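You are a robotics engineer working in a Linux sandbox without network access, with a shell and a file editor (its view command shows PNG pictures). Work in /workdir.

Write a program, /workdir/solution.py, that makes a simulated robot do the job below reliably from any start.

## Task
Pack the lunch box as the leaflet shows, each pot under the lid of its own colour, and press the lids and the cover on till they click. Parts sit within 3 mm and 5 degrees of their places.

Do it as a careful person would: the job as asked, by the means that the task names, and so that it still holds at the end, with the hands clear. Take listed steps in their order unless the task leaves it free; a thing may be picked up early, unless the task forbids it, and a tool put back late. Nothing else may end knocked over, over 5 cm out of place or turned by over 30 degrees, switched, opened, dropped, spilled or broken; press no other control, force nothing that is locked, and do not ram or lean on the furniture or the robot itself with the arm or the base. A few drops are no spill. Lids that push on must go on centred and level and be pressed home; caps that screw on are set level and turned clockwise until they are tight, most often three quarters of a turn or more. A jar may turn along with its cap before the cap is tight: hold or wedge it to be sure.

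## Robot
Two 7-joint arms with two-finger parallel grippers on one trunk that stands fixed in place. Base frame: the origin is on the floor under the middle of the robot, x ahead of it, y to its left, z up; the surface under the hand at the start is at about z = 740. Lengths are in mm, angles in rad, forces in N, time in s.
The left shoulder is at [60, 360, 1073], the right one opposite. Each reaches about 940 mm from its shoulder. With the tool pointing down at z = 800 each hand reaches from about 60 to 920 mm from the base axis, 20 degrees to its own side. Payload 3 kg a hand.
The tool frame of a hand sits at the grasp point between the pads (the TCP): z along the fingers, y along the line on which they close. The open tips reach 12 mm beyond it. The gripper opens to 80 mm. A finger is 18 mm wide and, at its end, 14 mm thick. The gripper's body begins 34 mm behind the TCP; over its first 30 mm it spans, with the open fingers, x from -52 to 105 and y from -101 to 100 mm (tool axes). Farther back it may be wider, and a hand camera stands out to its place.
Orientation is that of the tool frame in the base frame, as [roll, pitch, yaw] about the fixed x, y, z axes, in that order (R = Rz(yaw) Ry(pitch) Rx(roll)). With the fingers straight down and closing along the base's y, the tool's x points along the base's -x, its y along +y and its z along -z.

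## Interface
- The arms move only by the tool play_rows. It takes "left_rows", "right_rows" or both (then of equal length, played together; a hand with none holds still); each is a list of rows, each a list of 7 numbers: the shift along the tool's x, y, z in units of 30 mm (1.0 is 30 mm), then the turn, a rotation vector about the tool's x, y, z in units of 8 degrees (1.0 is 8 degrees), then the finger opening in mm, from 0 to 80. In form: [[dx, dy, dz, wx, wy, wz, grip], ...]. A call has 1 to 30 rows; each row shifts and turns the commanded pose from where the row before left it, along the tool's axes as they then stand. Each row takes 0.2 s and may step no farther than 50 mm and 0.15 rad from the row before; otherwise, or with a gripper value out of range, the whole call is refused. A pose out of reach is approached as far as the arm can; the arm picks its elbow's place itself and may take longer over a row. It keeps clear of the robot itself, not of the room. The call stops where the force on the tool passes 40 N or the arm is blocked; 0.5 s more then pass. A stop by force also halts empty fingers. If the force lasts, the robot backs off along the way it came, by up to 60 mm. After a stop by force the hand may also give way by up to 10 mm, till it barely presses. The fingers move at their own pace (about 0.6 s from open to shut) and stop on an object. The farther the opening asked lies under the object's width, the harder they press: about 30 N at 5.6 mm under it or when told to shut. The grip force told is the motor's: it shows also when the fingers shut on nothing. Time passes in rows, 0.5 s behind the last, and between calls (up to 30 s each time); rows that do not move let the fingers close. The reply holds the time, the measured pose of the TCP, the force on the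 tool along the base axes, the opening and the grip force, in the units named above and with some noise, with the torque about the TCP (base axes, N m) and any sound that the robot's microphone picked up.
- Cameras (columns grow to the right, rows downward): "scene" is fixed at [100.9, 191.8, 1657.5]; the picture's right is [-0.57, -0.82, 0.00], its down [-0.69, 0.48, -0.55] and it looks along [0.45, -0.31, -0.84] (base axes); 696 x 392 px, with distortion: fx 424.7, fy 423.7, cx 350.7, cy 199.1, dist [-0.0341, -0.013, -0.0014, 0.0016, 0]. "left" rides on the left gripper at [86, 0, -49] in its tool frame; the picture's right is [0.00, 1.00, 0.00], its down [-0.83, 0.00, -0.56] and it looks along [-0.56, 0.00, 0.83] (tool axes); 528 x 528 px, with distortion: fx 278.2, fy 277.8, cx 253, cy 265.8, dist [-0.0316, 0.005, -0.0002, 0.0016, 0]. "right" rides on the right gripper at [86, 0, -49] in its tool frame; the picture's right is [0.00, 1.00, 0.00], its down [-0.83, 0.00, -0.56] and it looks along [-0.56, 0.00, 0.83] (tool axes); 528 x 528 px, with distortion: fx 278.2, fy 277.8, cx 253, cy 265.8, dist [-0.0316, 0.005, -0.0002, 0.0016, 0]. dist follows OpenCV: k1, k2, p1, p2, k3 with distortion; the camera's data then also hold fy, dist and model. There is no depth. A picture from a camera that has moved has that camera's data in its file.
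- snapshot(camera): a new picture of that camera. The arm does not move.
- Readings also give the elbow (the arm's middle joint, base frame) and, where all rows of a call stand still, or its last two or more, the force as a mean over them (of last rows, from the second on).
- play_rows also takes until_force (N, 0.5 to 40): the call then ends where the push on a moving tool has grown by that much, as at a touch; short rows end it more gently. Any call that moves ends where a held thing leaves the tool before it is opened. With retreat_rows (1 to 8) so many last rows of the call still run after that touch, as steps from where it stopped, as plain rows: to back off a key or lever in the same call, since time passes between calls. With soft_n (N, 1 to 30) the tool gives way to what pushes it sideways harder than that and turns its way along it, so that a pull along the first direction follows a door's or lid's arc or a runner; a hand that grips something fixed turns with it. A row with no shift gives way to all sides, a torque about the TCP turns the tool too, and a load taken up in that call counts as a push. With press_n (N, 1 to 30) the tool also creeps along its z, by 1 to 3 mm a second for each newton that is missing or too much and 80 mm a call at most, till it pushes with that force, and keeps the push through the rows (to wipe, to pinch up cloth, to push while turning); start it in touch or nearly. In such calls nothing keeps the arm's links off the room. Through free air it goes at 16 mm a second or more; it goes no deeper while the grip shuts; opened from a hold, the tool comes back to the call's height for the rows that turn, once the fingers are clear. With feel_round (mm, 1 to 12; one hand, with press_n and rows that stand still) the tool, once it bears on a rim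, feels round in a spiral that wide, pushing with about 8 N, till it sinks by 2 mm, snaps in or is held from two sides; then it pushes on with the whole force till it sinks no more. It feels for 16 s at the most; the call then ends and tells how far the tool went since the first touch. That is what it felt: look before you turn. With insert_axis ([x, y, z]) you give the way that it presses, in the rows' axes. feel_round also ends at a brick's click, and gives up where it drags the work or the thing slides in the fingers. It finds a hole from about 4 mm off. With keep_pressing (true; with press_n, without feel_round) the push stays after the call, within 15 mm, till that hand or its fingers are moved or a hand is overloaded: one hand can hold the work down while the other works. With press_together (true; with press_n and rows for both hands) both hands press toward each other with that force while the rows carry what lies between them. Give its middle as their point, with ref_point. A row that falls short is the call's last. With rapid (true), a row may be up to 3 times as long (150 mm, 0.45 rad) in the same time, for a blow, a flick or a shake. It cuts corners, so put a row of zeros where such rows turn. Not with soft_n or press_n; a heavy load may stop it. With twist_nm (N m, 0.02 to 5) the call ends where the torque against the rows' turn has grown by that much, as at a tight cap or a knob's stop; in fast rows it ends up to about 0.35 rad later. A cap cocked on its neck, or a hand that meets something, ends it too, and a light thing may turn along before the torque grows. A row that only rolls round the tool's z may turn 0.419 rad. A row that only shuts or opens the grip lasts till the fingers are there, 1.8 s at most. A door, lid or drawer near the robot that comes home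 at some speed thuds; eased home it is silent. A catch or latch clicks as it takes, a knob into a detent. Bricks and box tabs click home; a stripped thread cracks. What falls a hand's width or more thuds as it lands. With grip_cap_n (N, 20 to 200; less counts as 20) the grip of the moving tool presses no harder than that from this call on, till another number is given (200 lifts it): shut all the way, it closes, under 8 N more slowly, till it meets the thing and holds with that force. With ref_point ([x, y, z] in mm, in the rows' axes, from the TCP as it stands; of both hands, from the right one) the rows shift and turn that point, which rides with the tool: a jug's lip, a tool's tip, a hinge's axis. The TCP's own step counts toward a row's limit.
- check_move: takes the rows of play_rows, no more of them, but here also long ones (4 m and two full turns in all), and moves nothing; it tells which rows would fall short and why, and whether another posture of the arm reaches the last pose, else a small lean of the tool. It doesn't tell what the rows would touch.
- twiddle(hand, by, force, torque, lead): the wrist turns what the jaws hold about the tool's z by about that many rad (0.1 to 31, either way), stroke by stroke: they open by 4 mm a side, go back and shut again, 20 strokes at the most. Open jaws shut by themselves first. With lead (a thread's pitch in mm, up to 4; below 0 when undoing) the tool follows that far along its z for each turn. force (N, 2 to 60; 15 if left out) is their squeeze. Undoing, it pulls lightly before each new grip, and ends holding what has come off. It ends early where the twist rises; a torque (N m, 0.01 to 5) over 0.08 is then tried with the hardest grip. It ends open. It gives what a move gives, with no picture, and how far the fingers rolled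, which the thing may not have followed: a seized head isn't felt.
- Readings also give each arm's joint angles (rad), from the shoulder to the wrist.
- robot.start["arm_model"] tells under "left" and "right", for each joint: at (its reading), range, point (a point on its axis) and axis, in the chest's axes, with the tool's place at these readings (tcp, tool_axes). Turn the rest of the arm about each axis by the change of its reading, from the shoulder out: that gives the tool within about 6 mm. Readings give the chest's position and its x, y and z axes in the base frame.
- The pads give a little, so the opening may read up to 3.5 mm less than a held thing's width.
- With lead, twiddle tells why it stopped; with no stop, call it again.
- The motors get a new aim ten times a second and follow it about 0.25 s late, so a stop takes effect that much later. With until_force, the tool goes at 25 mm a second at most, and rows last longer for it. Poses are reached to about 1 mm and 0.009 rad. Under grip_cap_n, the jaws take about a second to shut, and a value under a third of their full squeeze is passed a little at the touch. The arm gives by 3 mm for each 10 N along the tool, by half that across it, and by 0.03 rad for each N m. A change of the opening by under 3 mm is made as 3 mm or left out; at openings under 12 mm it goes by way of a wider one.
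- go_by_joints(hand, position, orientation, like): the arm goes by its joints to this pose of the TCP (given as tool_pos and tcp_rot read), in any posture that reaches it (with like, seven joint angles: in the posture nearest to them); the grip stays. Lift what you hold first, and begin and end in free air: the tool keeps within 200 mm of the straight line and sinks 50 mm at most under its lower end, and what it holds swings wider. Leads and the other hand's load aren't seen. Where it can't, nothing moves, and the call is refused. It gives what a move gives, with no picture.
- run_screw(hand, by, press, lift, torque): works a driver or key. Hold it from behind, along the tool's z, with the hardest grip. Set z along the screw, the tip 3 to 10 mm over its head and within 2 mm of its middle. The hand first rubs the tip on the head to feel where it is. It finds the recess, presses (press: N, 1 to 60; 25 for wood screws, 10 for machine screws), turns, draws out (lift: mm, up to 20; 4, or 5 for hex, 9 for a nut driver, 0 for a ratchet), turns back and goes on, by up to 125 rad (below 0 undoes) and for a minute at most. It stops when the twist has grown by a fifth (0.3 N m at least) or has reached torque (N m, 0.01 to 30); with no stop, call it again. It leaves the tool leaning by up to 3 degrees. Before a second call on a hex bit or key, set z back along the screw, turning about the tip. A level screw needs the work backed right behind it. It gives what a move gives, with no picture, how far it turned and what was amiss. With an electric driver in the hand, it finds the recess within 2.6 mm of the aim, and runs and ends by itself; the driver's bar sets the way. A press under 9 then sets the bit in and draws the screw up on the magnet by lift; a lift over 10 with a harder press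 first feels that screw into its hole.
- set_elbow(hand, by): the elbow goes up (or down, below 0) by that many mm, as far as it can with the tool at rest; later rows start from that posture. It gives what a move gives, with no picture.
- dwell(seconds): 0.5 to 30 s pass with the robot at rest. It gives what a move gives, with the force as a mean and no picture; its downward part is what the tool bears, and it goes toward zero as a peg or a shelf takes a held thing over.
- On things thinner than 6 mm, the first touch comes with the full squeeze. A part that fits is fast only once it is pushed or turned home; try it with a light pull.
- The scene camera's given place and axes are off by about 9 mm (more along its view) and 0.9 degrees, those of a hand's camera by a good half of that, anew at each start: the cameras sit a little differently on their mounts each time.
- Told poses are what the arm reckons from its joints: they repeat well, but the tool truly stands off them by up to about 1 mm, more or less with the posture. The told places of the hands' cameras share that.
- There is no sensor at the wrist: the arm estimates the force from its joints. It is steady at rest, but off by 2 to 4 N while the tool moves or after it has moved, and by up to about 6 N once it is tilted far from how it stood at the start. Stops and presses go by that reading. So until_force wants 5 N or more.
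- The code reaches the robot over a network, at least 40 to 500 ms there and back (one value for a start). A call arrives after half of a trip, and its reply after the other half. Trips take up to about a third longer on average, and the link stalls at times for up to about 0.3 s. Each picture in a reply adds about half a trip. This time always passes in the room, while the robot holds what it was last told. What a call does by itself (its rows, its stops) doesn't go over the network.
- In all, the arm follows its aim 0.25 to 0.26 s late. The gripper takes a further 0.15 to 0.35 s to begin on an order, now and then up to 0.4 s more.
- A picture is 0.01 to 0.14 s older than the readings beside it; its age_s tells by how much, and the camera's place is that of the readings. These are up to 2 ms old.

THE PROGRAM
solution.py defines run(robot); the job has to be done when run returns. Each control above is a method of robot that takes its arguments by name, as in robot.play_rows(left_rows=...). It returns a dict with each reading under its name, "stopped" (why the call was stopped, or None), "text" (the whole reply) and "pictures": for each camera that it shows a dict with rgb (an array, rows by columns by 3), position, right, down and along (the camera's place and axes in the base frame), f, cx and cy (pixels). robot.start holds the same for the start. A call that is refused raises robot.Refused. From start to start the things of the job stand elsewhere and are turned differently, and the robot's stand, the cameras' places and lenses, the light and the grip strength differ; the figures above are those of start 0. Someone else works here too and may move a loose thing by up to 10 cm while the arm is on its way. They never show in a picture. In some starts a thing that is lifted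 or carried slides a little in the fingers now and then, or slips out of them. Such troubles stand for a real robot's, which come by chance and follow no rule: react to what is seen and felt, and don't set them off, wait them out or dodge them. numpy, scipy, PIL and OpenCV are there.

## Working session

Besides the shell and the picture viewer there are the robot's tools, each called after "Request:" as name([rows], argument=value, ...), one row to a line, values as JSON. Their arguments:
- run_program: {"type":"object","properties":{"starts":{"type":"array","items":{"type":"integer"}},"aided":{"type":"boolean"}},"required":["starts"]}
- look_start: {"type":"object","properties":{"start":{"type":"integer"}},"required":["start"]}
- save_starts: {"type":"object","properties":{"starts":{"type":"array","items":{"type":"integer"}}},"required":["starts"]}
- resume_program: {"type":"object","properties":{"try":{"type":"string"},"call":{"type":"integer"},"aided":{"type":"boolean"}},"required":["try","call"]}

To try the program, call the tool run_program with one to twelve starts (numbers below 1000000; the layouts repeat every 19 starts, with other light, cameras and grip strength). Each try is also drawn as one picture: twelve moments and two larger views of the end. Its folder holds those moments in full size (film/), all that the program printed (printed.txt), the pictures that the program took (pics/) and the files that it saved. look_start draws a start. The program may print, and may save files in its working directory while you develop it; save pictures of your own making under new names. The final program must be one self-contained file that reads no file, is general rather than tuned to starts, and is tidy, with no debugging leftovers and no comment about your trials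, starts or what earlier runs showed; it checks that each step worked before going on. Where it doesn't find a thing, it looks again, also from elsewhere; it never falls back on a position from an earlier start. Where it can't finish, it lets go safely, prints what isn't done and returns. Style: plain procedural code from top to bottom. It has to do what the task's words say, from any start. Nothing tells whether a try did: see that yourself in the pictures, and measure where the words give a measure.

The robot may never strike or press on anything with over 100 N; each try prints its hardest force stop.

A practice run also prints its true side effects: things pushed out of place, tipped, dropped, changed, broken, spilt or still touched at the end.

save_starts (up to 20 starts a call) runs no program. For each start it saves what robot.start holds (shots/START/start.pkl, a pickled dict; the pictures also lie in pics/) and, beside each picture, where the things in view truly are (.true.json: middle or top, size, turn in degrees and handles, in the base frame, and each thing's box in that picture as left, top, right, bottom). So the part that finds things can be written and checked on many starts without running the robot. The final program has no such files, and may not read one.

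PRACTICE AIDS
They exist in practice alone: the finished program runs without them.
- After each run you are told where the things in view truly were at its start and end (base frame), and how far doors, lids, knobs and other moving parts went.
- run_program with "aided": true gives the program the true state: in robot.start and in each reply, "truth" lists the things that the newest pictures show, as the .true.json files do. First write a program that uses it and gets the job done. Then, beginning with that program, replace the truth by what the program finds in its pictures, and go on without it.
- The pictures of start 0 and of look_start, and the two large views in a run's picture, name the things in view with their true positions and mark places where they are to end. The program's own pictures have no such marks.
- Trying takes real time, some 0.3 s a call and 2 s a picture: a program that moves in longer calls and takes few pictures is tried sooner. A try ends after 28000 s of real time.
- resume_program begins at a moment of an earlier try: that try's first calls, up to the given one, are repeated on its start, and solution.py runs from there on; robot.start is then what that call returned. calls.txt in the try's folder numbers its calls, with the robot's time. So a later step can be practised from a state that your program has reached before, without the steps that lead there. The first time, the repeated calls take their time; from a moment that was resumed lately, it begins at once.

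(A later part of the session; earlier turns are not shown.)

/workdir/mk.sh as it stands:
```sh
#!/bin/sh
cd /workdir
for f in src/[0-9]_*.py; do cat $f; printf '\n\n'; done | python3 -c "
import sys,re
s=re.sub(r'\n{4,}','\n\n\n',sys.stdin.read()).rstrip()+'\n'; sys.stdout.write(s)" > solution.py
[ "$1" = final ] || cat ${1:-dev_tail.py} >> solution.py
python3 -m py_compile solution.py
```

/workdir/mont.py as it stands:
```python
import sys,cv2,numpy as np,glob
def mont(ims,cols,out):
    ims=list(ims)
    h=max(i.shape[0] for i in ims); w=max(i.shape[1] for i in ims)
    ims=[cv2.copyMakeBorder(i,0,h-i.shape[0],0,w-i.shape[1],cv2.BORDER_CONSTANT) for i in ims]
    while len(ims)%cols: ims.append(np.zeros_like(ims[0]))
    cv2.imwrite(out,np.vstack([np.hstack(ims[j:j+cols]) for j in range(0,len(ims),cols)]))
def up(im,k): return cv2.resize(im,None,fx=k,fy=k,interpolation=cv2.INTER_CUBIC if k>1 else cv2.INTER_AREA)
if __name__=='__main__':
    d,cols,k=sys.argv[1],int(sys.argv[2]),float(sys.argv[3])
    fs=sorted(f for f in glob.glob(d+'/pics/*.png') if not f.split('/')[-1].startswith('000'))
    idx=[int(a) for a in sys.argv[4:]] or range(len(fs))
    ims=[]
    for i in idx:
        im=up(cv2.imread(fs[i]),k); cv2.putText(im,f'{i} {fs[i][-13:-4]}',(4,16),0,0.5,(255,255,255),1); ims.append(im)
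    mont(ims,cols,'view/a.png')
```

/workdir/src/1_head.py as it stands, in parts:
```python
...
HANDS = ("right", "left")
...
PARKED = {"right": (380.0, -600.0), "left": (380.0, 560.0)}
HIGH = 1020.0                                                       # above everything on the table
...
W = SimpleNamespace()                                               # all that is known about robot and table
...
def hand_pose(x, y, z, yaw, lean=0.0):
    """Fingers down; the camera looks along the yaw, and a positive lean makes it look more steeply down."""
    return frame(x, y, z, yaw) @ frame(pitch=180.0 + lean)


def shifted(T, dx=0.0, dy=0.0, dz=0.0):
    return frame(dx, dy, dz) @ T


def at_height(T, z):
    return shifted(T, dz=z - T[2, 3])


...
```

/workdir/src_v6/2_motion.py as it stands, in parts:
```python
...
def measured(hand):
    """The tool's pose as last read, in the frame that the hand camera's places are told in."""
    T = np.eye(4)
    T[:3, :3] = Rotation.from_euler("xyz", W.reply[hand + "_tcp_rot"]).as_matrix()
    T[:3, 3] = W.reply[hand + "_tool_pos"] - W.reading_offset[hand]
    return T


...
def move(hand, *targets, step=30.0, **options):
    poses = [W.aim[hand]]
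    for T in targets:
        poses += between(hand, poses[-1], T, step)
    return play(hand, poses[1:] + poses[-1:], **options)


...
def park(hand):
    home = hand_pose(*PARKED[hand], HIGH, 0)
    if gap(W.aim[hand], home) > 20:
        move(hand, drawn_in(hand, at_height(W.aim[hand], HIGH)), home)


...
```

```bash
cd /workdir && cat src/6_*.py
```

```text
# ---------------------------------------------------------------- choosing how to take hold

NEAR = 400.0                                                         # nothing is put closer to the table's edge


def plan(kind, cost, hand, start, grasp, width=0.0, slack=0.0, goal=None, second=None):
    """kind: pack, ferry, scoop or drag; start and goal: poses of the thing; grasp: the tool's pose in its frame;
    width and slack: what the fingers shut on and open by; second: the other hand's grasp, if it takes over."""
    return SimpleNamespace(kind=kind, cost=cost, hand=hand, start=start, grasp=grasp, width=width, slack=slack,
                           goal=goal, second=second)


def cheapest(ways):
    return min(ways, key=lambda way: way.cost, default=plan("pack", np.inf, None, None, None))


def grasp_pose(name, side=0.0, lean=0.0):
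    """The usual grasp of a thing; leaning fingers hold with their lower corners."""
    grip = KIT[name].hold
    return hand_pose(grip.x, 0, grip.tips + abs(lean) / 20, side, lean) @ frame(x=np.clip(lean / 3, -6, 6), z=-TIP)


def stances(name, T, boxed):
    """The poses in which a thing is the same; in the box, round ones are held across their cell's diagonal."""
    period = KIT[name].period
    if period or not boxed:
        return [T @ frame(yaw=turn) for turn in np.arange(0, 360, period or 15)]
    return [frame(*T[:3, 3], heading(W.things["box"]) + turn) for turn in (45, 135, 225, 315)]


def seat_of(name):
    return W.things["box"] @ KIT[name].seat


def in_box(T):
    x, y, _ = apply(inverse(W.things["box"]), T[:3, 3])
    return abs(x) < KIT["box"].size[0] / 2 and abs(y) < KIT["box"].size[1] / 2


def in_order(name, T):
    """Whether a thing stands upright on the table, in its rack or at its own seat."""
    if in_box(T):
        return tilt(T) < 5 and gap(T, seat_of(name)) < 7 and name != "cover"
    return tilt(T) < 5 and T[2, 3] < TABLE + KIT[name].rest + 2


def best_pose(hand, poses, grasp, width, maps):
    """Of some poses of a thing, the one that the hand works at most easily, with its cost."""
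    costs = [awkwardness(hand, T @ grasp, width, maps) for T in poses]
    return min(costs), poses[int(np.argmin(costs))]


def best_way(name, source, places=None, leans=(0,)):
    """The hand and grasp that take a thing most easily to its seat, or to one of some places on the table."""
    maps, grip, boxed, ways = room_maps(name), KIT[name].hold, in_box(source), []
    sources, goals = stances(name, source, boxed), places or stances(name, seat_of(name), True)
    for hand, side, lean in product(HANDS, (0, 180) if KIT[name].period == 360 else (0,), leans):
        grasp = grasp_pose(name, side, lean)
        taking, start = best_pose(hand, sources, grasp, 0 if boxed else grip.width + 12, maps)
        taking += 0 if boxed else crowding(name, start @ grasp, grip.width, 10)
        putting, goal = best_pose(hand, goals, grasp, grip.width + 8 if places else 0, maps)
        ways.append(plan("ferry" if places else "pack", taking + putting + (hand == "left"), hand, start, grasp,
                         grip.width, grip.slack if boxed else 12, goal))
    return cheapest(ways)


def free_places(name):
    """Poses on bare table between the arms; a spoon lies so that either wrist can take it from either end."""
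    yaws = (-30, 0, 30, 150, 180, 210) if KIT[name].period == 360 else range(0, 360, 30)
    room = CELL * cv2.distanceTransform((height_map(ignore=(name,)) == 0).astype(np.uint8), cv2.DIST_L2, 5)
    spots = GRID[::4, ::4][(room > np.hypot(*KIT[name].size[:2]) / 2 + 20)[::4, ::4]]
    distances = np.linalg.norm(spots - (520, -80), axis=1) + 999 * (spots[:, 0] < NEAR)
    nearest = [k for k in np.argsort(distances)[:6] if distances[k] < 400]
    return [frame(x, y, TABLE, yaw) for x, y in spots[nearest] for yaw in yaws]


# ---------------------------------------------------------------- picking up what has fallen

RIGHTS_ITSELF = {"pot": 30.0, "lid": 50.0}                           # let go at less of a tilt, it falls upright
REACH_OVER = 78.0                                                    # between two hands side by side on one thing


def pinches(name):
    """Grasps from all sides of a thing, each with the width between the pads."""
    grip, height, end = KIT[name].hold, KIT[name].size[2], extent(name)[0] / 2 - 11
    if not KIT[name].period:
        levels, past = ((28, 39.5), 6) if name.endswith("pot") else ((6.5,), 4.5)
        for z, side, lean in product(levels, range(0, 360, 15), range(-180, 180, 10)):
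            yield hand_pose(0, 0, z, side, lean) @ frame(z=past - TIP), grip.width
        for side, roll in product(range(0, 360, 15), (90, -90)):     # by its two faces
            yield frame(z=height / 2, yaw=side, roll=roll) @ hand_pose(0, 0, 11, 0) @ frame(z=-TIP), height
        return
    stations = (grip.x, -end) if name == "spoon" else (grip.x, -end, end)
    for x, roll, side in product(stations, (0,) if name == "cover" else (0, 90, 180, 270), (0, 180)):
        across, deep = (height, grip.width) if roll % 180 else (grip.width, height)
        tips = deep / 2 - min(7, deep + 0.3)
        yield frame(x, 0, height / 2, roll=roll) @ hand_pose(0, 0, tips, side) @ frame(z=-TIP), across


def spares_palm(name, grasp):
    return apply(inverse(grasp), KIT[name].corners)[:, 2].min() > PALM + 2


def resting(name, grasp, place=np.eye(4)):
    """The pose in which a thing held so is set down on a place: as upright as a leaning hand can make it."""
    T = hand_pose(0, 0, 0, 0, np.degrees(np.arcsin(np.clip(grasp[2, 0], -0.52, 0.56)))) @ inverse(grasp)
    return on_table(name, place @ shifted(T, *-middle(name, T)))


def second_grasp(name, first):
    """The grasp from above with which the other hand can take a thing over, or None if it has no room."""
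    x, camera_end = first[0, 3], first[0, 0]
    if slant(first) > 150 and not KIT[name].period:
        return grasp_pose(name, heading(first) + 90)
    if slant(first) > 150 and (name != "spoon" or x < -30):
        return grasp_pose(name, 180 * (camera_end > 0))
    if KIT[name].period == 180 and slant(first) > 80 and x * camera_end > 40:
        return shifted(grasp_pose(name, 180 * (x < 0)), dx=x - np.sign(x) * REACH_OVER - KIT[name].hold.x)
    return None


def best_rescue(name, source):
    """The easiest way to pick up a thing that lies anyhow and to get it upright again."""
    maps, divider, ways = room_maps(name), bool(KIT[name].rest), []
    if not KIT[name].period:
        source = source @ frame(yaw=np.degrees(np.arctan2(source[2, 1], source[2, 0])))
    for grasp, width in pinches(name):
        if slant(source @ grasp) > 46 or not spares_palm(name, grasp):
            continue
        cost, second = 3 * crowding(name, source @ grasp, width, 8) + 0.3 * abs(grasp[0, 3]), None
        left_over = tilt(resting(name, grasp))
        if left_over < RIGHTS_ITSELF.get(kind_of(name), 5):
            kind, cost = "pack" if divider else "ferry", cost + left_over
        elif (second := second_grasp(name, grasp)) is not None:
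            kind, cost = "pack" if divider else "ferry", cost + 60
        else:
            kind, cost = "ferry", cost + 150
        ways += [plan(kind, cost + awkwardness(hand, source @ grasp, 0, maps), hand, source, grasp, width, 8,
                      second=second) for hand in HANDS]
    return cheapest(ways)


def best_scoop(name, source):
    """The easiest way to pick up a long thing that leans sideways: by two of its edges, with the fingers level."""
    maps, width, height, ways = room_maps(name), KIT[name].hold.width, KIT[name].size[2], []
    roll, end = np.arctan2(source[2, 1], source[2, 2]), extent(name)[0] / 2 - 11
    sin, cos = abs(np.sin(roll)), abs(np.cos(roll))
    across = width * cos + height * sin
    tips = -min(abs(width * sin - height * cos) / 2 + 4, (width * sin + height * cos) / 2)
    for x, side in product(np.linspace(-end, KIT[name].hold.x if name == "spoon" else end, 5), (0, 180)):
        square_on = source @ frame(x, 0, height / 2, roll=-np.degrees(roll)) @ hand_pose(0, 0, tips, side)
        for tool in (square_on @ frame(z=-TIP), plumb(square_on) @ frame(z=-TIP)):
            grasp = inverse(source) @ tool
            if slant(tool) < 46 and spares_palm(name, grasp):
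                cost = 170 + 3 * crowding(name, tool, across, 8) + 0.3 * abs(x)
                ways += [plan("scoop", cost + awkwardness(hand, tool, 0, maps), hand, source, grasp, across, 8)
                         for hand in HANDS]
    return cheapest(ways)


# ---------------------------------------------------------------- choosing what to do next

def best_lift(name, source):
    """Straight into the box if one hand can do that with ease, else first to a place where it can."""
    if not in_order(name, source):
        return best_rescue(name, source)
    way = best_way(name, source)
    if way.cost > 25 and not KIT[name].rest and (places := free_places(name)):
        ferry = best_way(name, source, places, (0, 12, -12, 24, -24, 34, -31))
        ferry.cost += 15 + best_way(name, ferry.goal).cost
        way = cheapest([way, ferry])
    return way


def best_drag(name, source):
    """The easiest way to draw a thing along, with the shut fingers on its top, to where it is easier to lift."""
    maps, points, ends, ways = room_maps(name), apply(source, filling(name)), [], []
    lengthwise, wedged = np.degrees(np.arctan2(source[1, 0], source[0, 0])), taken_up(name, points)
    lying = on_table(name, squared(name, source)) if leaning(source) else source
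    for course, length in product(range(0, 360, 30), (40, 80)):
        pull = frame(yaw=lengthwise + course)[:3, 0]
        if (source[0, 3] + length * pull[0] > min(NEAR, source[0, 3])
                and all(taken_up(name, points + along * pull) <= wedged for along in range(5, length + 1, 5))):
            end = shifted(lying, *length * pull)
            cost = best_lift(name, end).cost + taken_up(name, apply(end, filling(name)))
            ends.append((min(cost, 300 + length * pull[0]) + length / 20, length, pull))
    if not ends:
        return cheapest(ways)
    later, length, pull = min(ends, key=lambda end: end[0])
    hub = middle(name, source)
    x, y, _ = hub + pull * (max(-20, ((points - hub) @ pull).min()) if leaning(source) else 8)
    distances = np.linalg.norm(points[:, :2] - (x, y), axis=1)
    top = points[distances < distances.min() + 12, 2].max() + 1
    for hand, roll, yaw in product(HANDS, (0, -18, 18, -28, 28), range(0, 360, 15)):
        tool = hand_pose(x, y, top, yaw) @ frame(roll=roll) @ frame(y=-14 * np.sign(roll), z=-TIP)
        cost = awkwardness(hand, tool, 0, maps)
        if cost < 200:
            cost += crowding(name, tool) + awkwardness(hand, shifted(tool, *length * pull), 0, maps)
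        ways.append(plan("drag", 20 + later + cost, hand, source, inverse(source) @ tool,
                         goal=shifted(source, *length * pull)))
    return cheapest(ways)


def choose_way(name):
    """A thing is lifted; one that is hemmed in or too far off is drawn along, unless that would topple it."""
    source = W.things[name]
    way = best_lift(name, source)
    if leaning(source):
        if KIT[name].period and name != "cover":
            way = cheapest([way, best_scoop(name, source)])
        worth_dragging = way.cost > 250
    else:
        low = highest(name, source) - lowest(name, source) < extent(name)[0] / 3
        worth_dragging = way.cost > 100 and low and not (KIT[name].rest and abs(source[2, 2]) > 0.5)
    return cheapest([way, best_drag(name, source)]) if worth_dragging else way
```

```bash
cd /workdir && cat src/7_*.py
```

```text
# ---------------------------------------------------------------- taking and putting

def depth(name, tool):
    """How far the finger tips reach down past a thing's top."""
    return highest(name, W.things[name]) - apply(tool, (0, 0, TIP))[2]


def way_out(tool):
    """The steepest direction along the pads, scaled to a rise of one."""
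    up = UP - tool[:3, 1] * tool[2, 1]
    return up / up[2]


def over(name, tool, margin):
    """A tool's pose at a thing, drawn back till the finger tips are by a margin above it."""
    return shifted(tool, *way_out(tool) * (depth(name, tool) + margin))


def approach(name, way):
    """Hover over a thing and look at it; tells whether it is where it was thought to be.

    A fallen thing has just been seen from all sides, and may well be hidden from here.
    """
    take_turn(way.hand)
    W.things[name], W.grip[way.hand] = way.start, way.width + way.slack
    arrived = travel(way.hand, over(name, way.start @ way.grasp, 28))
    if not arrived:
        W.failed.append(way.start @ way.grasp)
        rise(way.hand, 50)
    if spot(snapshot(way.hand), name) or arrived and not in_order(name, way.start):
        return arrived
    search(name)
    return False


def shut_on(hand, least, most):
    """Shut the fingers; tells whether something of about such a width is between them."""
    set_grip(hand, 0)
    return least - 2.5 < opening(hand) + 0.7 < most + 2.5


def note_hold(name, hand, T, grasp, width):
    """Note that a hand has shut on a thing at a pose, and so has drawn it to the middle between its fingers."""
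    pose = inverse(measured(hand)) @ T
    W.held = SimpleNamespace(name=name, hand=hand, pose=shifted(pose, dy=-(pose @ grasp)[1, 3]), width=width)


def take(name, way):
    """Take hold of a thing; tells whether the fingers have it."""
    hand, least, most = way.hand, way.width, way.width
    if way.kind == "scoop":                                          # it may turn between the pads
        least, most = min(KIT[name].hold.width, KIT[name].size[2]), way.width + 4
    if not approach(name, way):
        return False
    goal = W.things[name] @ way.grasp
    if line_up(hand, over(name, goal, 4), 0.4 if way.width < 10 else 1.0):
        lower(hand, goal[2, 3], along=way_out(goal))
    if measured(hand)[2, 3] < goal[2, 3] + 2.5 and shut_on(hand, least, most):
        W.homes.setdefault(name, W.things[name])
        note_hold(name, hand, W.things.pop(name), way.grasp, least)
        return True
    W.failed.append(goal)
    set_grip(hand, way.width + way.slack)
    move(hand, over(name, goal, 28), step=6)
    if not in_order(name, way.start):
        search(name)
    return False


def drag(name, way):
    """Bear lightly on a thing and draw it along."""
    hand = way.hand
    if not approach(name, way):
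        return
    touch = W.things[name] @ way.grasp
    if move(hand, shifted(touch, dz=8), step=8, until_force=8) and not lower(hand, touch[2, 3] - 16, step=1.0):
        move(hand, shifted(W.aim[hand], dz=-1.5))
        before = measured(hand)
        move(hand, shifted(W.aim[hand], *(way.goal - way.start)[:2, 3]), step=4, until_force=14)
        W.things[name] = shifted(W.things[name], *(measured(hand) - before)[:2, 3])
    else:
        W.failed.append(touch)
    rise(hand, 40)
    if leaning(way.start):
        search(name)


def let_go():
    """Open the fingers a little and draw them up past the thing."""
    held = W.held
    note_release()
    set_grip(held.hand, max(held.width, opening(held.hand)) + KIT[held.name].hold.slack)
    rise(held.hand, depth(held.name, W.aim[held.hand]) + 14, step=4)


def check_hold(view):
    """Correct the pose of the held thing from a picture; it counts as sunk or tipped only if that shows clearly.

    A divider is seen edge on, which does not tell its height.
    """
    name, T, pads = W.held.name, view.tool @ W.held.pose, view.tool @ frame(z=6)
    loose, proof = (SLIDING + ("pitch",), 0.04) if KIT[name].rest else (FLOATING, 0.2)
    fits = [(fit([view], name, T, (8, 4, 2, 2), SLIDING, pads), proof)]
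    fits += [(fit([view], name, T, reaches, loose, pads), 0) for reaches in ((24, 12, 6, 3, 2), (10, 5, 3, 2), (4, 2))]
    T, _ = max(fits, key=lambda entry: support([view], name, entry[0], 1.0)[0] + entry[1])
    W.held.pose = inverse(view.tool) @ T


def set_aside():
    """Put the held thing on a free place, else where it came from; an upright divider goes back into its rack."""
    name, hand, grasp = W.held.name, W.held.hand, inverse(W.held.pose)
    poses = stances(name, W.homes[name], False)
    racked = KIT[name].rest and slant(grasp) < 20
    if not racked:
        poses = [resting(name, grasp, place) for place in free_places(name) or poses]
    pose = best_pose(hand, poses, grasp, W.held.width + 8, room_maps(name))[1]
    travel(hand, shifted(pose, dz=20) @ grasp)
    if racked:
        check_hold(snapshot(hand))
    goal = pose @ inverse(W.held.pose)
    line_up(hand, shifted(goal, dz=12), 0.4 if racked else 3)
    spare = apply(goal, finger_points(W.held.width))[:, 2].min() - TABLE
    lower(hand, goal[2, 3] - min(2, spare - 2), step=1.5)
    let_go()
    W.things[name] = frame(*pose[:3, 3], heading(pose)) if tilt(pose) < 5 else pose


def meeting(giver, first, second):
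    """A thing's pose in mid-air at which two hands with these grasps come at it from their own sides.

    All of it is pitched, as no wrist can turn a camera to the far side.
    """
    down = first[:3, 2] + second[:3, 2] + 0.1 * (first[:3, 0] + second[:3, 0])
    left = (first[:3, 2] - second[:3, 2]) * (1 if giver == "right" else -1)
    T = np.eye(4)
    T[:3, :3] = Rotation.align_vectors([(0, 1, 0), -UP], [100 * left, down])[0].as_matrix()
    T[:3, 3] = -apply(T, (first[:3, 3] + second[:3, 3]) / 2)
    return frame(500, 0, TABLE + 100 + 0.45 * slant(first), pitch=28) @ T


def hand_over(second):
    """Pass the held thing to the other hand, if that gets hold of it; the empty hand goes out of the way."""
    name, giver, taker, heights = W.held.name, W.held.hand, OTHER[W.held.hand], height_map()
    grasps, width = {giver: inverse(W.held.pose), taker: second}, KIT[name].hold.width
    T = meeting(giver, grasps[giver], second)
    T = shifted(T, dz=np.clip(20 - min(clearance(hand, T @ grasps[hand], heights) for hand in HANDS), 0, 120))
    aside = {hand: shifted(plumb(T @ grasps[hand]), dy=170 if hand == "left" else -170) for hand in HANDS}
    W.grip[taker] = min(width + 24, 80)
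    try:
        if all(travel(hand, aside[hand]) for hand in (giver, taker)) and move(giver, T @ grasps[giver]):
            T = measured(giver) @ W.held.pose
            if (move(taker, *(T @ second @ frame(z=z) for z in (-100, -30)))
                    and move(taker, T @ second, step=3, until_force=9) and shut_on(taker, width, width)):
                note_hold(name, taker, T, second, width)
    finally:
        for hand in HANDS:
            if not W.held or W.held.hand != hand:
                set_grip(hand, opening(hand) + 16)
                move(hand, W.aim[hand] @ frame(z=-100), aside[hand], step=20)
    move(W.held.hand, aside[W.held.hand])
    take_turn(W.held.hand)


# ---------------------------------------------------------------- into the box

NUDGES = ((0, 0, 0), (0, 0, 0), (1, 0, 0), (-1, 0, 0), (0, 1, 0), (0, -1, 0))    # x, y and yaw, in units of room
ENDWISE = ((2, 0, 0), (-2, 0, 0), (0, 0, 0.7), (0, 0, -0.7), (3, 0, 0), (-3, 0, 0), (4, 0, 0), (-4, 0, 0))
ASLANT = tuple(product((1.2, -1.2), (1.2, -1.2), (0,)))


def sight_seat(name):
    """Hover over the box and look at it and at the held thing; gives the pose that this is to take, or None."""
    hand, pot = W.held.hand, name.replace("lid", "pot")
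    for _ in range(3):
        take_turn(hand)
        grasp = inverse(W.held.pose)
        cost, seat = best_pose(hand, stances(name, seat_of(name), True), grasp, 0, room_maps(name))
        turn = inverse(seat_of(name)) @ seat
        offset = (W.things["box"] - seat)[:2, 3] if pot == name else -50 * (seat @ grasp)[:2, 0]
        hover = at_height(shifted(seat, *offset), TABLE + 72) @ grasp
        if not (np.isfinite(cost) and travel(hand, in_the_clear(hand, hover))):
            break
        view = snapshot(hand)
        check_hold(view)
        box_shows = name == "cover" or spot(view, "box")
        if pot != name and (spot(view, pot) or box_shows):
            return frame(*W.things[pot][:3, 3], heading(seat_of(name) @ turn))
        if box_shows:
            return seat_of(name) @ turn
        search("box")
    return None


def insert(name):
    """Set the held thing into its seat; tells whether it went all the way down."""
    hand, way = W.held.hand, KIT[name].way_in
    for nudge in NUDGES + (ENDWISE if KIT[name].rest else ASLANT):
        seat = sight_seat(name)
        if seat is None:
            break
        x, y, yaw = way.room * np.array(nudge)
        high, entry, stop = (at_height(seat @ frame(x, y, 0, yaw), TABLE + z) @ inverse(W.held.pose)
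                             for z in (64, way.entry, way.stop))
        if (move(hand, high, step=5, until_force=12)
                and line_up(hand, shifted(entry, dz=2.5), 0.38 * way.room, W.held.pose)):
            lower(hand, stop[2, 3] - 1, step=1.0)
        reached = (measured(hand) @ W.held.pose)[2, 3] - TABLE
        if reached < way.stop + way.short:
            return True
        move(hand, high, step=6)
        early = reached - (way.entry if reached > way.entry - 1.5 else RIM)
        if 1.5 < early < 8:                                          # it hangs lower in the fingers than was thought
            W.held.pose = W.held.pose @ frame(z=-early)
    return False


def centre(name):
    """Lift the held thing a little within the box and set it down again right on its place."""
    hand, now = W.held.hand, measured(W.held.hand) @ W.held.pose
    seat = min(stances(name, seat_of(name), True), key=lambda T: abs(wrap(heading(T) - heading(now))))
    goal = at_height(seat, now[2, 3]) @ inverse(W.held.pose)
    rise(hand, 3)
    line_up(hand, shifted(goal, dz=3), 0.5, W.held.pose, above=4)
    lower(hand, goal[2, 3] - 0.5, step=1.0)


def press(hand, forces):
    """Push straight down, harder each time; tells whether the click was heard."""
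    for force in forces:
        lower(hand, measured(hand)[2, 3] - 28, force, step=1.0)
        if W.snapped:
            return True
    return False


def fasten(name):
    """Press the held lid or cover home and let it go; if it has not clicked, press on its middle."""
    hand, height = W.held.hand, KIT[name].size[2]
    if press(hand, (26,)):
        W.packed.append(name)
        if name != "cover":                                          # a hard push drags the pot aside
            centre(name)
    let_go()
    if name not in W.packed:
        x, y, z = W.things[name][:3, 3]
        move(hand, hand_pose(x, y, z + height + TIP + 10, heading(W.aim[hand])))
        set_grip(hand, 0)
        if press(hand, (26, 36)) or abs(measured(hand)[2, 3] - TIP - height - seat_of(name)[2, 3]) < 1:
            W.packed.append(name)
        rise(hand, 15)


# ---------------------------------------------------------------- checking what is packed

LEEWAY = {"pot": 3.5, "lid": 1.4, "spoon": 1.6}                      # the rest are held in place by the box


def note_seated(name):
    T = W.things[name]
    W.things[name] = frame(*T[:2, 3], seat_of(name)[2, 3], heading(T))
    if name.endswith("lid"):
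        W.things[name.replace("lid", "pot")] = at_height(W.things[name], TABLE + FLOOR)


def look_at_box():
    """A picture of the whole box from above, with its pose brought up to date as long as it is open."""
    for _ in range(3):
        W.grip[W.hand] = 80.0
        travel(W.hand, in_the_clear(W.hand, hand_pose(*W.things["box"][:2, 3], TABLE + 105, heading(W.aim[W.hand]))))
        view = snapshot(W.hand)
        if "cover" in W.packed or spot(view, "box"):
            break
        search("box")
    return view


def shows(view, name):
    """Correct a packed thing's pose from a picture; tells whether it is there, and a spoon the right way up."""
    T = fit([view], name, W.things[name], (8, 4, 2, 2))
    share, expected = support([view], name, T, 2.5)
    if share < 0.3 or expected < 20 or name == "spoon" and tilt(right_way_up([view], name, T)) > 90:
        return False
    W.things[name] = T
    return True


def astray(name):
    """How far a thing is from its seat, as a share of its leeway."""
    error = inverse(seat_of(name)) @ W.things[name]
    turn = wrap(heading(error), KIT[name].period) if KIT[name].period else 0.0
    return max(np.linalg.norm(error[:2, 3]), abs(turn) * 0.6) / LEEWAY.get(kind_of(name), np.inf)


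def tidy(names):
    """Look at packed things and centre those that are off their places; tells whether all of them show."""
    for _ in range(2 + len(names)):
        view = look_at_box()
        showing = [name for name in names if shows(view, name)]
        name = max(showing, key=astray, default=None)
        if name is None or astray(name) < 1:
            break
        if take(name, best_way(name, W.things[name])):
            centre(name)
            let_go()
            note_seated(name)
    return showing == names


def verified(name):
    """Look at a thing just packed.  A lid that has clicked is on its pot; anything else has to show there."""
    note_seated(name)
    if tidy([name]) or name.endswith("lid"):
        return True
    W.packed.remove(name)
    if name == "cover":
        raise Trouble("the cover has clicked, but does not show on the box")
    search(name)
    if in_box(W.things[name]) and in_order(name, W.things[name]) and astray(name) < 1:
        W.packed.append(name)
    return name in W.packed


# ---------------------------------------------------------------- the job

def deliver(name):
    """One go at bringing a thing to its seat, or to a place from which that is easier."""
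    if name not in W.things:
        search(name)
    way = choose_way(name)
    if not np.isfinite(way.cost):
        raise Trouble(f"the {name} is out of reach")
    if way.kind == "drag":
        drag(name, way)
        return
    if name == "cover" and way.kind == "pack":
        take_turn(way.hand)
        tidy([colour + " lid" for colour in COLOURS])
        pack("spoon")                                                # it lies loose, and may have been knocked
    if not take(name, way):
        return
    rise(way.hand, 24, step=4)
    if way.second is not None:
        hand_over(way.second)
    W.snapped = False
    if way.kind != "pack" or slant(inverse(W.held.pose)) > 20 or not insert(name):
        set_aside()
        if way.kind == "scoop" or tilt(W.things[name]) > 5:
            search(name)
    elif name.endswith(("lid", "cover")):
        fasten(name)
    else:
        let_go()
        W.packed.append(name)


def pack(name):
    """Bring one thing to its seat, with a fresh look and a fresh plan after each mishap."""
    W.failed = []
    for _ in range(14):
        try:
            if name not in W.packed:
                deliver(name)
            if name in W.packed and verified(name):
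                return
        except Slipped:
            rise(W.hand, 40)
            if name not in W.packed:
                search(name)
    raise Trouble(f"the {name} did not go into its place")


def run(robot):
    W.robot, W.reply, W.hand, W.held, W.snapped = robot, robot.start, "right", None, False
    W.packed, W.failed, W.homes = [], [], {}
    W.reading_offset = {hand: np.zeros(3) for hand in HANDS}
    W.aim = {hand: measured(hand) for hand in HANDS}
    W.grip = {hand: 80.0 for hand in HANDS}
    W.mount = {hand: np.eye(4) for hand in HANDS}
    try:
        get_bearings()
        for name in STEPS:
            pack(name)
    except (Trouble, robot.Refused) as trouble:
        print(f"Stopped: {trouble}.  Not packed:", ", ".join(name for name in STEPS if name not in W.packed))
        if W.held:
            with suppress(Slipped):
                set_aside()
    for hand in HANDS:
        park(hand)
```

```bash
cd /workdir && cat dev_tail.py; cat /tmp/exp_tail.py; cat off.py
```

```text
# ================================================================ development logging
import pickle, sys, time, copy, traceback
np.set_printoptions(precision=2, suppress=True, linewidth=200)
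DEV = open('dev.txt', 'w')
def dev(*a): print(*a, file=DEV, flush=True)
LOG = []; TRUTH = {}; STATES = {}; PENDING = []; CONFIG = dict(drops=lambda rng: [], last='cover', go_on=True)
TN = {'box': 'lunch box', 'cover': 'lunch box cover', 'spoon': 'picnic spoon'}
def state():
    return copy.deepcopy({k: v for k, v in vars(W).items() if k not in ('robot', 'reply', 'clutter')})
def tpose(name):
    t = TRUTH.get(TN.get(name, name))
    if t is None: return None
    return frame(*t['centre'][:2], t['centre'][2], t['yaw'] + (90 if name in ('ice pack', 'spoon') else 0))
def ttilt(name): return TRUTH.get(TN.get(name, name), {}).get('tilt', 0)
def terr(name, T):
    t = tpose(name)
    return 'err None' if t is None else 'err %s tilt %.0f/%.0f' % ((apply(T, (0, 0, KIT[name].size[2] / 2)) - t[:3, 3]).round(1), tilt(T), ttilt(name))
def xyt(T): return np.r_[T[:3, 3], heading(T)]
def callers():
    return '>'.join(reversed([f.name for f in traceback.extract_stack()[-9:-2][::-1] if f.name not in ('play', 'run', '_run', 'snapshot', '<module>', '<genexpr>', 'wrapped', '<dictcomp>', '_run_module_as_main', '_run_code', 'main')][:3]))
class Spy:
    def __init__(s, robot):
        s.r = robot; s.n = 0; s.start = robot.start; s.Refused = robot.Refused
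        s.rng = np.random.default_rng(int(robot.start['pictures']['scene']['rgb'].sum()))
    def play_rows(s, **k):
        if s.n > CONFIG.get('limit', 1400) and not getattr(s, 'over', 0): s.over = 1; CONFIG['go_on'] = False; raise Trouble('too long')
        h = 'left' if 'left_rows' in k else 'right'; rows = k[h + '_rows']; drop = False
        if W.held and W.held.name in PENDING and callers().startswith('sight_seat>travel') and sum(np.hypot(*r[:2]) for r in rows) > 1.5:
            PENDING.remove(W.held.name); i = int(s.rng.integers(0, 3) if CONFIG.get('early') else s.rng.integers(max(0, len(rows) - 9), max(1, len(rows) - 2))); drop = True
            k[h + '_rows'] = rows[:i] + [r[:6] + [min(80.0, W.held.width + 25)] for r in (rows[i:] + [[0.0] * 7] * 3)[:3]]
            dev('DROP', W.held.name, i, len(rows))
        r = s.r.play_rows(**k); s.n += 1
        if drop: r = dict(r, stopped='the held thing left the tool')
        extra = [l[:110] for l in r['text'].split('\n') if not l.startswith(('left', 'right', 't:', 'chest', 'truth'))]
        dev(f"  [{s.n}] {callers()} {h[0]} n={len(k[h+'_rows'])} pos {np.array(r[h+'_tool_pos'])} F {np.array(r[h+'_force'])} w {r[h+'_gripper_width']} {r[h+'_gripper_force']}", *extra)
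        if 'left the tool' in str(r['stopped']) and not drop: dev('SLIP', W.held and W.held.name)
        STATES[s.n] = state()
        return r
    def snapshot(s, **k):
        r = s.r.snapshot(**k); s.n += 1; h = k['camera']
        for t in r.get('truth') or []: TRUTH[t['name']] = t
        LOG.append(dict(hand=h, n=s.n, tag=callers(), picture=r['pictures'][h], tool=measured(h), width=opening(h), truth=r.get('truth'), state=state()))
        dev(f"  [{s.n}] PIC {len(LOG)-1} {callers()}")
        return r
_spot, _approach, _check, _run, _search, _pack, _hand_over = spot, approach, check_hold, run, search, pack, hand_over
def spot(view, name):
    old = W.things[name]; ok = _spot(view, name); T = W.things[name]
    dev('SPOT', name, ok, '%.2f/%d' % support([view], name, T), 'change', xyt(inverse(old) @ T).round(1), terr(name, T))
    return ok
def check_hold(view):
    old = W.held.pose; _check(view); T = view.tool @ W.held.pose
    dev('HOLD', W.held.name, xyt(inverse(old) @ W.held.pose).round(1), '%.2f/%d' % support([view], W.held.name, T), terr(W.held.name, T))
def approach(name, way):
    dev('TAKE', name, way.hand, way.kind, 'cost %.0f slant %.0f/%.0f w %.0f' % (way.cost, slant(way.grasp), slant(way.start @ way.grasp), way.width), xyt(way.start).round(), 'PASS' if way.second is not None else '')
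    return _approach(name, way)
def search(name):
    t0 = time.process_time(); n = len(LOG)
    try: _search(name)
    except Trouble: dev('NOT FOUND', name, n, TRUTH.get(TN.get(name, name), {}).get('centre'), ttilt(name)); raise
    T = W.things[name]
    dev('FOUND', name, 'pics %d-%d' % (n, len(LOG) - 1), xyt(T).round(), terr(name, T), 'in box' if in_box(T) else '', '%.0fs' % (time.process_time() - t0))
def hand_over(second):
    giver = W.held.hand; _hand_over(second); dev('HANDED', W.held.hand != giver)
def pack(name):
    if STEPS.index(name) > STEPS.index(CONFIG['last']): return
    try:
        if name in FLIPS and name not in W.packed: flip(name, FLIPS.pop(name))
        if name in LEANS and name not in W.packed: LEANS.remove(name); lean_it(name)
        _pack(name)
    except Trouble as t:
        dev('TROUBLE', t)
        if not CONFIG['go_on'] or W.held: raise
FLIPS = {}; LEANS = []
def lean_it(name):
    W.failed = []; rng = W.robot.rng
    try:
        for _ in range(4):
            way = choose_way(name)
            if way.kind != 'pack' or way.second is not None: deliver(name); continue
            if take(name, way): break
        else: return
        rise(way.hand, 24, step=4); grasp = inverse(W.held.pose); maps = room_maps(name); L, B, _ = KIT[name].size
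        for _ in range(200):
            base = 'rack' if 'rack' in W.things and rng.random() < (0.5 if KIT[name].rest else 0.2) else 'box'
            a, b = np.array(KIT[base].size[:2]) / 2; k = rng.integers(4)
            if k % 2: a, b = b, a
            yaw = rng.choice([90 + rng.normal() * 10, rng.uniform(0, 180)]) + 180 * rng.integers(2)
            half = abs(np.cos(np.radians(yaw))) * L / 2 + abs(np.sin(np.radians(yaw))) * B / 2
            T = W.things[base] @ frame(yaw=90 * k) @ frame(a + max(half, 12) * rng.uniform(0.1, 0.7), b * rng.uniform(-1, 1), 0, yaw)
            T = at_height(T, TABLE + 20)
            T = shifted(T, dz=max(0, 4 - clearance(way.hand, T @ grasp, maps[0])))
            if T[2, 3] < TABLE + 58 and T[0, 3] > 420 and awkwardness(way.hand, T @ grasp, 0, maps) < 6: break
        else: return set_aside()
        travel(way.hand, T @ grasp); held = W.held; note_release(); set_grip(held.hand, held.width + 25); rise(held.hand, 60)
        dev('DROP lean', name, base)
    except Slipped: rise(W.hand, 40)
    search(name)
_shows, _press, _insert = shows, press, insert
def shows(view, name):
    ok = _shows(view, name); T = W.things[name]
    dev('PLACED', name, ok, (inverse(seat_of(name)) @ T)[:2, 3], '%.2f/%d' % support([view], name, T, 2.5)); return ok
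def press(hand, forces):
    ok = _press(hand, forces); dev('PRESSED', ok, round(measured(hand)[2, 3] - TIP - TABLE, 1)); return ok
def insert(name):
    n = W.robot.n; ok = _insert(name); dev('INSERTED', name, ok, W.robot.n - n, 'calls'); return ok
def flip(name, roll):
    W.failed = []
    try:
        for _ in range(4):
            way = choose_way(name)
            if way.kind != 'pack': deliver(name); continue
            if roll == 90:
                way = cheapest([plan('ferry', awkwardness(h, way.start @ g, 59, room_maps(name)), h, way.start, g, w, 12) for g, w in pinches(name) for h in HANDS if slant(g) < 5 and g[0, 3] * g[0, 0] > 40])
            if take(name, way): break
        else: return
        rise(way.hand, 24, step=4); first = inverse(W.held.pose)
        if not KIT[name].period: second = frame(z=KIT[name].size[2], roll=180) @ grasp_pose(name, -heading(first) + 90)
        elif roll == 180: second = [g for g, w in pinches(name) if slant(g) > 170 and g[0, 0] * first[0, 0] > 0 and abs(g[0, 3] + (39 if name == 'spoon' else 0)) < 4][0]
        else:
            second = [g for g, w in pinches(name) if 80 < slant(g) < 100 and g[0, 0] * first[0, 0] < 0 and abs(g[0, 3]) < 4][0]
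            second = shifted(second, dx=first[0, 3] - np.sign(first[0, 3]) * REACH_OVER)
        old = KIT[name].hold.width
        if roll == 90: KIT[name].hold.width = KIT[name].size[2]
        try: hand_over(second)
        finally: KIT[name].hold.width = old
        set_aside(); dev('FLIPPED', name, round(tilt(W.things[name])))
    except Slipped: rise(W.hand, 40)
    search(name)
def final_truth():
    box = tpose('box')
    if box is None or 'box' not in W.things: return
    box = at_height(box, TABLE); out = []
    if abs(wrap(heading(box) - heading(W.things['box']))) < 1.5: box[:3, :3] = W.things['box'][:3, :3]
    for n in STEPS[:STEPS.index(CONFIG['last']) + 1]:
        t = tpose(n)
        if t is None: out.append(n + ' ?'); continue
        e = inverse(box @ KIT[n].seat) @ t; e[2, 3] -= KIT[n].size[2] / 2
        out.append('%s %.1f/%.0f%s%s' % (n[0] + n.split()[-1][0], np.hypot(*e[:2, 3]), e[2, 3], '/%.0f' % wrap(heading(e), KIT[n].period) if KIT[n].period else '', '/T%.0f' % ttilt(n) if ttilt(n) > 1 else ''))
    dev('FINAL', ' '.join(out))
def run(robot):
    try:
        spy = Spy(robot); PENDING.extend(CONFIG['drops'](spy.rng)); FLIPS.update(CONFIG.get('flips', lambda rng: {})(spy.rng)); LEANS.extend(CONFIG.get('leans', lambda rng: [])(spy.rng))
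        _run(spy)
        if TRUTH and 'box' in W.things:
            move('right', drawn_in('right', hand_pose(*W.things['box'][:2, 3], HIGH, 0, 20))); snapshot('right'); final_truth(); park('right')
    except Exception:
        dev(traceback.format_exc()); raise
    finally:
        pickle.dump(LOG, open('log.pkl', 'wb')); pickle.dump((STATES, getattr(W, 'clutter', None)), open('states.pkl', 'wb'))


def run(robot):
    W.robot, W.reply, W.hand, W.held, W.snapped = robot, robot.start, "right", None, False
    W.reading_offset = {hand: np.zeros(3) for hand in HANDS}
    W.aim = {hand: measured(hand) for hand in HANDS}
    W.grip = {hand: 80.0 for hand in HANDS}
    def say(tag):
        print(tag, W.reply['left_tool_pos'], W.reply['left_joint angles'], W.reply['left_elbow'], W.reply['stopped'], 'R', W.reply['right_joint angles'], W.reply['right_elbow'])
        print('   ', [l for l in W.reply['text'].split('\n') if not l.startswith(('left_', 'right_', 't:', 'chest', 'truth'))])
    say('start')
    move('left', at_height(W.aim['left'], 960)); say('up')
    move('left', at_height(W.aim['left'], 1020)); say('up2')
    park('left'); say('park')
import sys,pickle,glob,time
src=''.join(open(f).read() for f in sorted(glob.glob('src/[0-9]_*.py')))
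exec(compile(src,'main','exec'))
from mont import mont,up
np.set_printoptions(precision=2,suppress=True,linewidth=220)
TN={'box':'lunch box','cover':'lunch box cover','spoon':'picnic spoon'}
def load(d):
    L=pickle.load(open(d+'/log.pkl','rb')); V=[]; TR={}
    for e in L:
        v=make_view(e['hand'],e['picture'],e['width']); v.read=e['tool']; v.tag=e['tag']; v.e=e; V.append(v)
        for t in e['truth'] or []: TR.setdefault(t['name'],t)
    W.things={}; W.packed=[]; W.held=None; W.mount={h:np.eye(4) for h in HANDS}; W.balance={h:white_balance([v for v in V if v.hand==h and v.tag=='survey']) for h in HANDS}
    return V,TR
def terr(name,T,TR):
    t=TR[TN.get(name,name)]; yaw=t['yaw']+(90 if name in('ice pack','spoon') else 0)
    return np.r_[T[:2,3]-t['centre'][:2],wrap(heading(T)-yaw,KIT[name].period) if KIT[name].period else 0]
def show(v,items,k=1,reach=3,crop=False):
    im=up(v.rgb[:,:,::-1].copy(),k) if k!=1 else v.rgb[:,:,::-1].copy(); al=[]
    for name,T in items:
        p=project(v,apply(T,visible_outline(v,name,T,2)[0])); al.append(p); e=find_edges(v,name,T,reach)
        for q in (p+.5)*k: im[int(q[1]),int(q[0])]=(255,0,255)
        if k>1:
            for q in (e.pixels+.5)*k: cv2.circle(im,(int(q[0]),int(q[1])),1,(0,255,255),-1)
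    if crop:
        al=np.concatenate(al); a=np.clip(al.min(0)-15,0,527)*k; b=np.clip(al.max(0)+15,0,527)*k; im=im[int(a[1]):int(b[1]),int(a[0]):int(b[0])]
    return im
def entries(d):
    L=pickle.load(open(d+'/log.pkl','rb'))
    for e in L: e['view']=make_view(e['hand'],e['picture'],e['width'])
    return L
def use(e):
    import copy
    vars(W).update(copy.deepcopy(e['state'])); return e['view']
def xyt(T): return np.r_[T[:3, 3], heading(T)]
```

```bash
cd /workdir && ls runs | tail -20; head -5 runs/027_start126/calls.txt | cut -c1-300; cat runs/029*/printed.txt | cut -c1-400; cat ik.py | head -60
```

```text
026_start114
026_start115
026_start116
026_start117
026_start118
026_start119
026_start120
026_start121
026_start122
026_start123
027_start124
027_start125
027_start126
027_start127
027_start128
027_start129
027_start130
027_start131
028_start126
029_start126
1 4.2 s play_rows
2 5.3 s play_rows
3 7.1 s play_rows
4 7.2 s snapshot
5 10.0 s play_rows
start [455.6, -131.4, 784.1] [0.11, 1.045, 0.976, 1.798, -1.358, 1.112, -0.897] [347.0, 260.1, 1191.9] None R [-1.976, -1.1, 1.169, 2.519, 0.977, 1.41, -1.401] [235.1, -145.1, 1245.1]
    ["left joints allow a turn about the tool's z of: [2.618, -2.967]"]
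up [454.8, -130.6, 921.5] [-0.026, 0.855, 1.194, 1.843, -1.171, 1.253, -1.007] [320.1, 290.3, 1256.7] None R [-1.977, -1.1, 1.169, 2.519, 0.977, 1.41, -1.401] [235.1, -145.1, 1245.1]
    ['left hand out of reach, approached as far as the arm can: row 5 (row 5: the arm would meet the other arm; short by 10.0 mm and 0.0 rad)', "left joints allow a turn about the tool's z of: [2.618, 0.0]"]
up2 [454.8, -130.8, 921.3] [-0.024, 0.855, 1.194, 1.841, -1.171, 1.253, -1.007] [320.1, 290.3, 1256.7] None R [-1.976, -1.1, 1.169, 2.519, 0.977, 1.41, -1.401] [235.1, -145.1, 1245.1]
    ['left hand out of reach, approached as far as the arm can: row 1 (row 1: the arm would meet the other arm; short by 25.0 mm and 0.0 rad)', "left joints allow a turn about the tool's z of: [2.618, 0.0]"]
park [454.8, -130.8, 921.3] [-0.024, 0.855, 1.194, 1.841, -1.171, 1.253, -1.007] [320.1, 290.3, 1256.7] None R [-1.976, -1.1, 1.169, 2.519, 0.977, 1.41, -1.401] [235.1, -145.1, 1245.1]
    ['left hand out of reach, approached as far as the arm can: row 1 (row 1: the arm would meet the other arm; short by 25.0 mm and 0.0 rad)', "left joints allow a turn about the tool's z of: [2.618, 0.0]"]
from off import *
A=pickle.load(open('runs/019_start3/arm.pkl','rb'))
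for m in A.values():
    if isinstance(m,dict) and 'at' in m: m['joints']=[dict(at=a,range=r,point=p,axis=np.array(x)/np.linalg.norm(x)) for a,r,p,x in zip(m['at'],m['range'],m['point'],m['axis'])]
CH=np.array([0,0,1072.9])
def fk(hand,q):
    m=A[hand]; T=np.eye(4); pts=[]
    for j,a in zip(m['joints'],q):
        R=np.eye(4); R[:3,:3]=Rotation.from_rotvec(np.array(j['axis'])*(a-j['at'])).as_matrix(); p=np.array(j['point']); R[:3,3]=p-R[:3,:3]@p
        pts.append(apply(T,p)+CH); T=T@R
    E=np.eye(4); E[:3,:3]=np.array(m['tool_axes']).T; E[:3,3]=m['tcp']
    return shifted(T@E,*CH),pts
def ik(hand,T,q0,w=0.02):
    lo,hi=np.array([j['range'] for j in A[hand]['joints']]).T
    def f(q):
        E=inverse(T)@fk(hand,q)[0]
        return np.r_[E[:3,3],200*Rotation.from_matrix(E[:3,:3]).as_rotvec(),w*(q-q0),2*q[2]]
    r=least_squares(f,q0); return r.x,np.linalg.norm(r.fun[:6])
if __name__=='__main__':
    print(A['right']['range'][4:])
    for lean in (30,45,-30):
      for yaw in ((180,165,150,135) if lean>0 else (0,-15,-30,-45)):
        q=np.array([j['at'] for j in A['left']['joints']]); P=hand_pose(651,211,1020,0)
        G=hand_pose(890,185,757,yaw,lean)
        seq=[hand_pose(651+239*t,211-26*t,1020-263*t,(yaw-360 if yaw>90 else yaw)*t,lean*t) for t in np.linspace(0,1,10)]
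        for T in seq: q,e=ik('left',T,q)
        print(lean,yaw,q.round(2),round(e,1),'stretch %.0f turn %.0f'%(stretch('left',G),wrist_turn('left',G)))
```

```bash
cd /workdir && cat > /tmp/exp_tail.py <<'EOF'


def run(robot):
    W.robot, W.reply, W.hand, W.held, W.snapped = robot, robot.start, "right", None, False
    W.reading_offset = {hand: np.zeros(3) for hand in HANDS}
    W.aim = {hand: measured(hand) for hand in HANDS}
    W.grip = {hand: 80.0 for hand in HANDS}
    def say(tag, h):
        print(tag, 't', W.reply['t'], W.reply[h + '_tool_pos'], W.reply[h + '_tcp_rot'], W.reply[h + '_joint angles'], W.reply[h + '_elbow'], W.reply['stopped'], W.reply[h + '_gripper_width'], W.reply[h + '_force'])
        print('   ', [l for l in W.reply['text'].split('\n') if not l.startswith(('left_', 'right_', 't:', 'chest', 'truth'))])
    def by_joints(h, T, like):
        try:
            W.reply = robot.go_by_joints(hand=h, position=[float(v) for v in T[:3, 3]], orientation=[float(v) for v in Rotation.from_matrix(T[:3, :3]).as_euler('xyz')], like=like)
            W.aim[h] = measured(h)
        except robot.Refused as e: print('refused', e)
    say('start', 'right')
    by_joints('right', hand_pose(*PARKED['right'], HIGH, 0), [0.0, -0.4, 0.0, 2.6, 0.0, 0.9, 0.0]); say('by joints', 'right')
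    move('right', shifted(W.aim['right'], dz=10)); say('up 10', 'right')
    move('left', at_height(W.aim['left'], 1020)); say('up2', 'left')
    try:
        W.reply = robot.set_elbow(hand='left', by=200); say('elbow', 'left')
    except robot.Refused as e: print('refused', e)
    park('left'); say('park', 'left')
    by_joints('left', hand_pose(*PARKED['left'], HIGH, 0), [0.0, -0.4, 0.0, 2.6, 0.0, 0.9, 0.0]); say('by joints', 'left')
    by_joints('left', hand_pose(*PARKED['left'], HIGH, 0), [0.0, -0.4, 0.0, 2.6, 0.0, 0.9, 0.0]); say('again', 'left')
    for x, y, yaw in ((500, 0, 0), (700, -100, -90), (450, -150, 45), (600, 200, -150), (400, 100, 60), (500, 0, 0), (380, 560, 0)):
        move('left', hand_pose(x, y, 900, yaw)); say('move', 'left')
    W.reply = robot.set_elbow(hand='left', by=200); say('elbow', 'left')
EOF
./mk.sh /tmp/exp_tail.py
```

```text
(no output)
```

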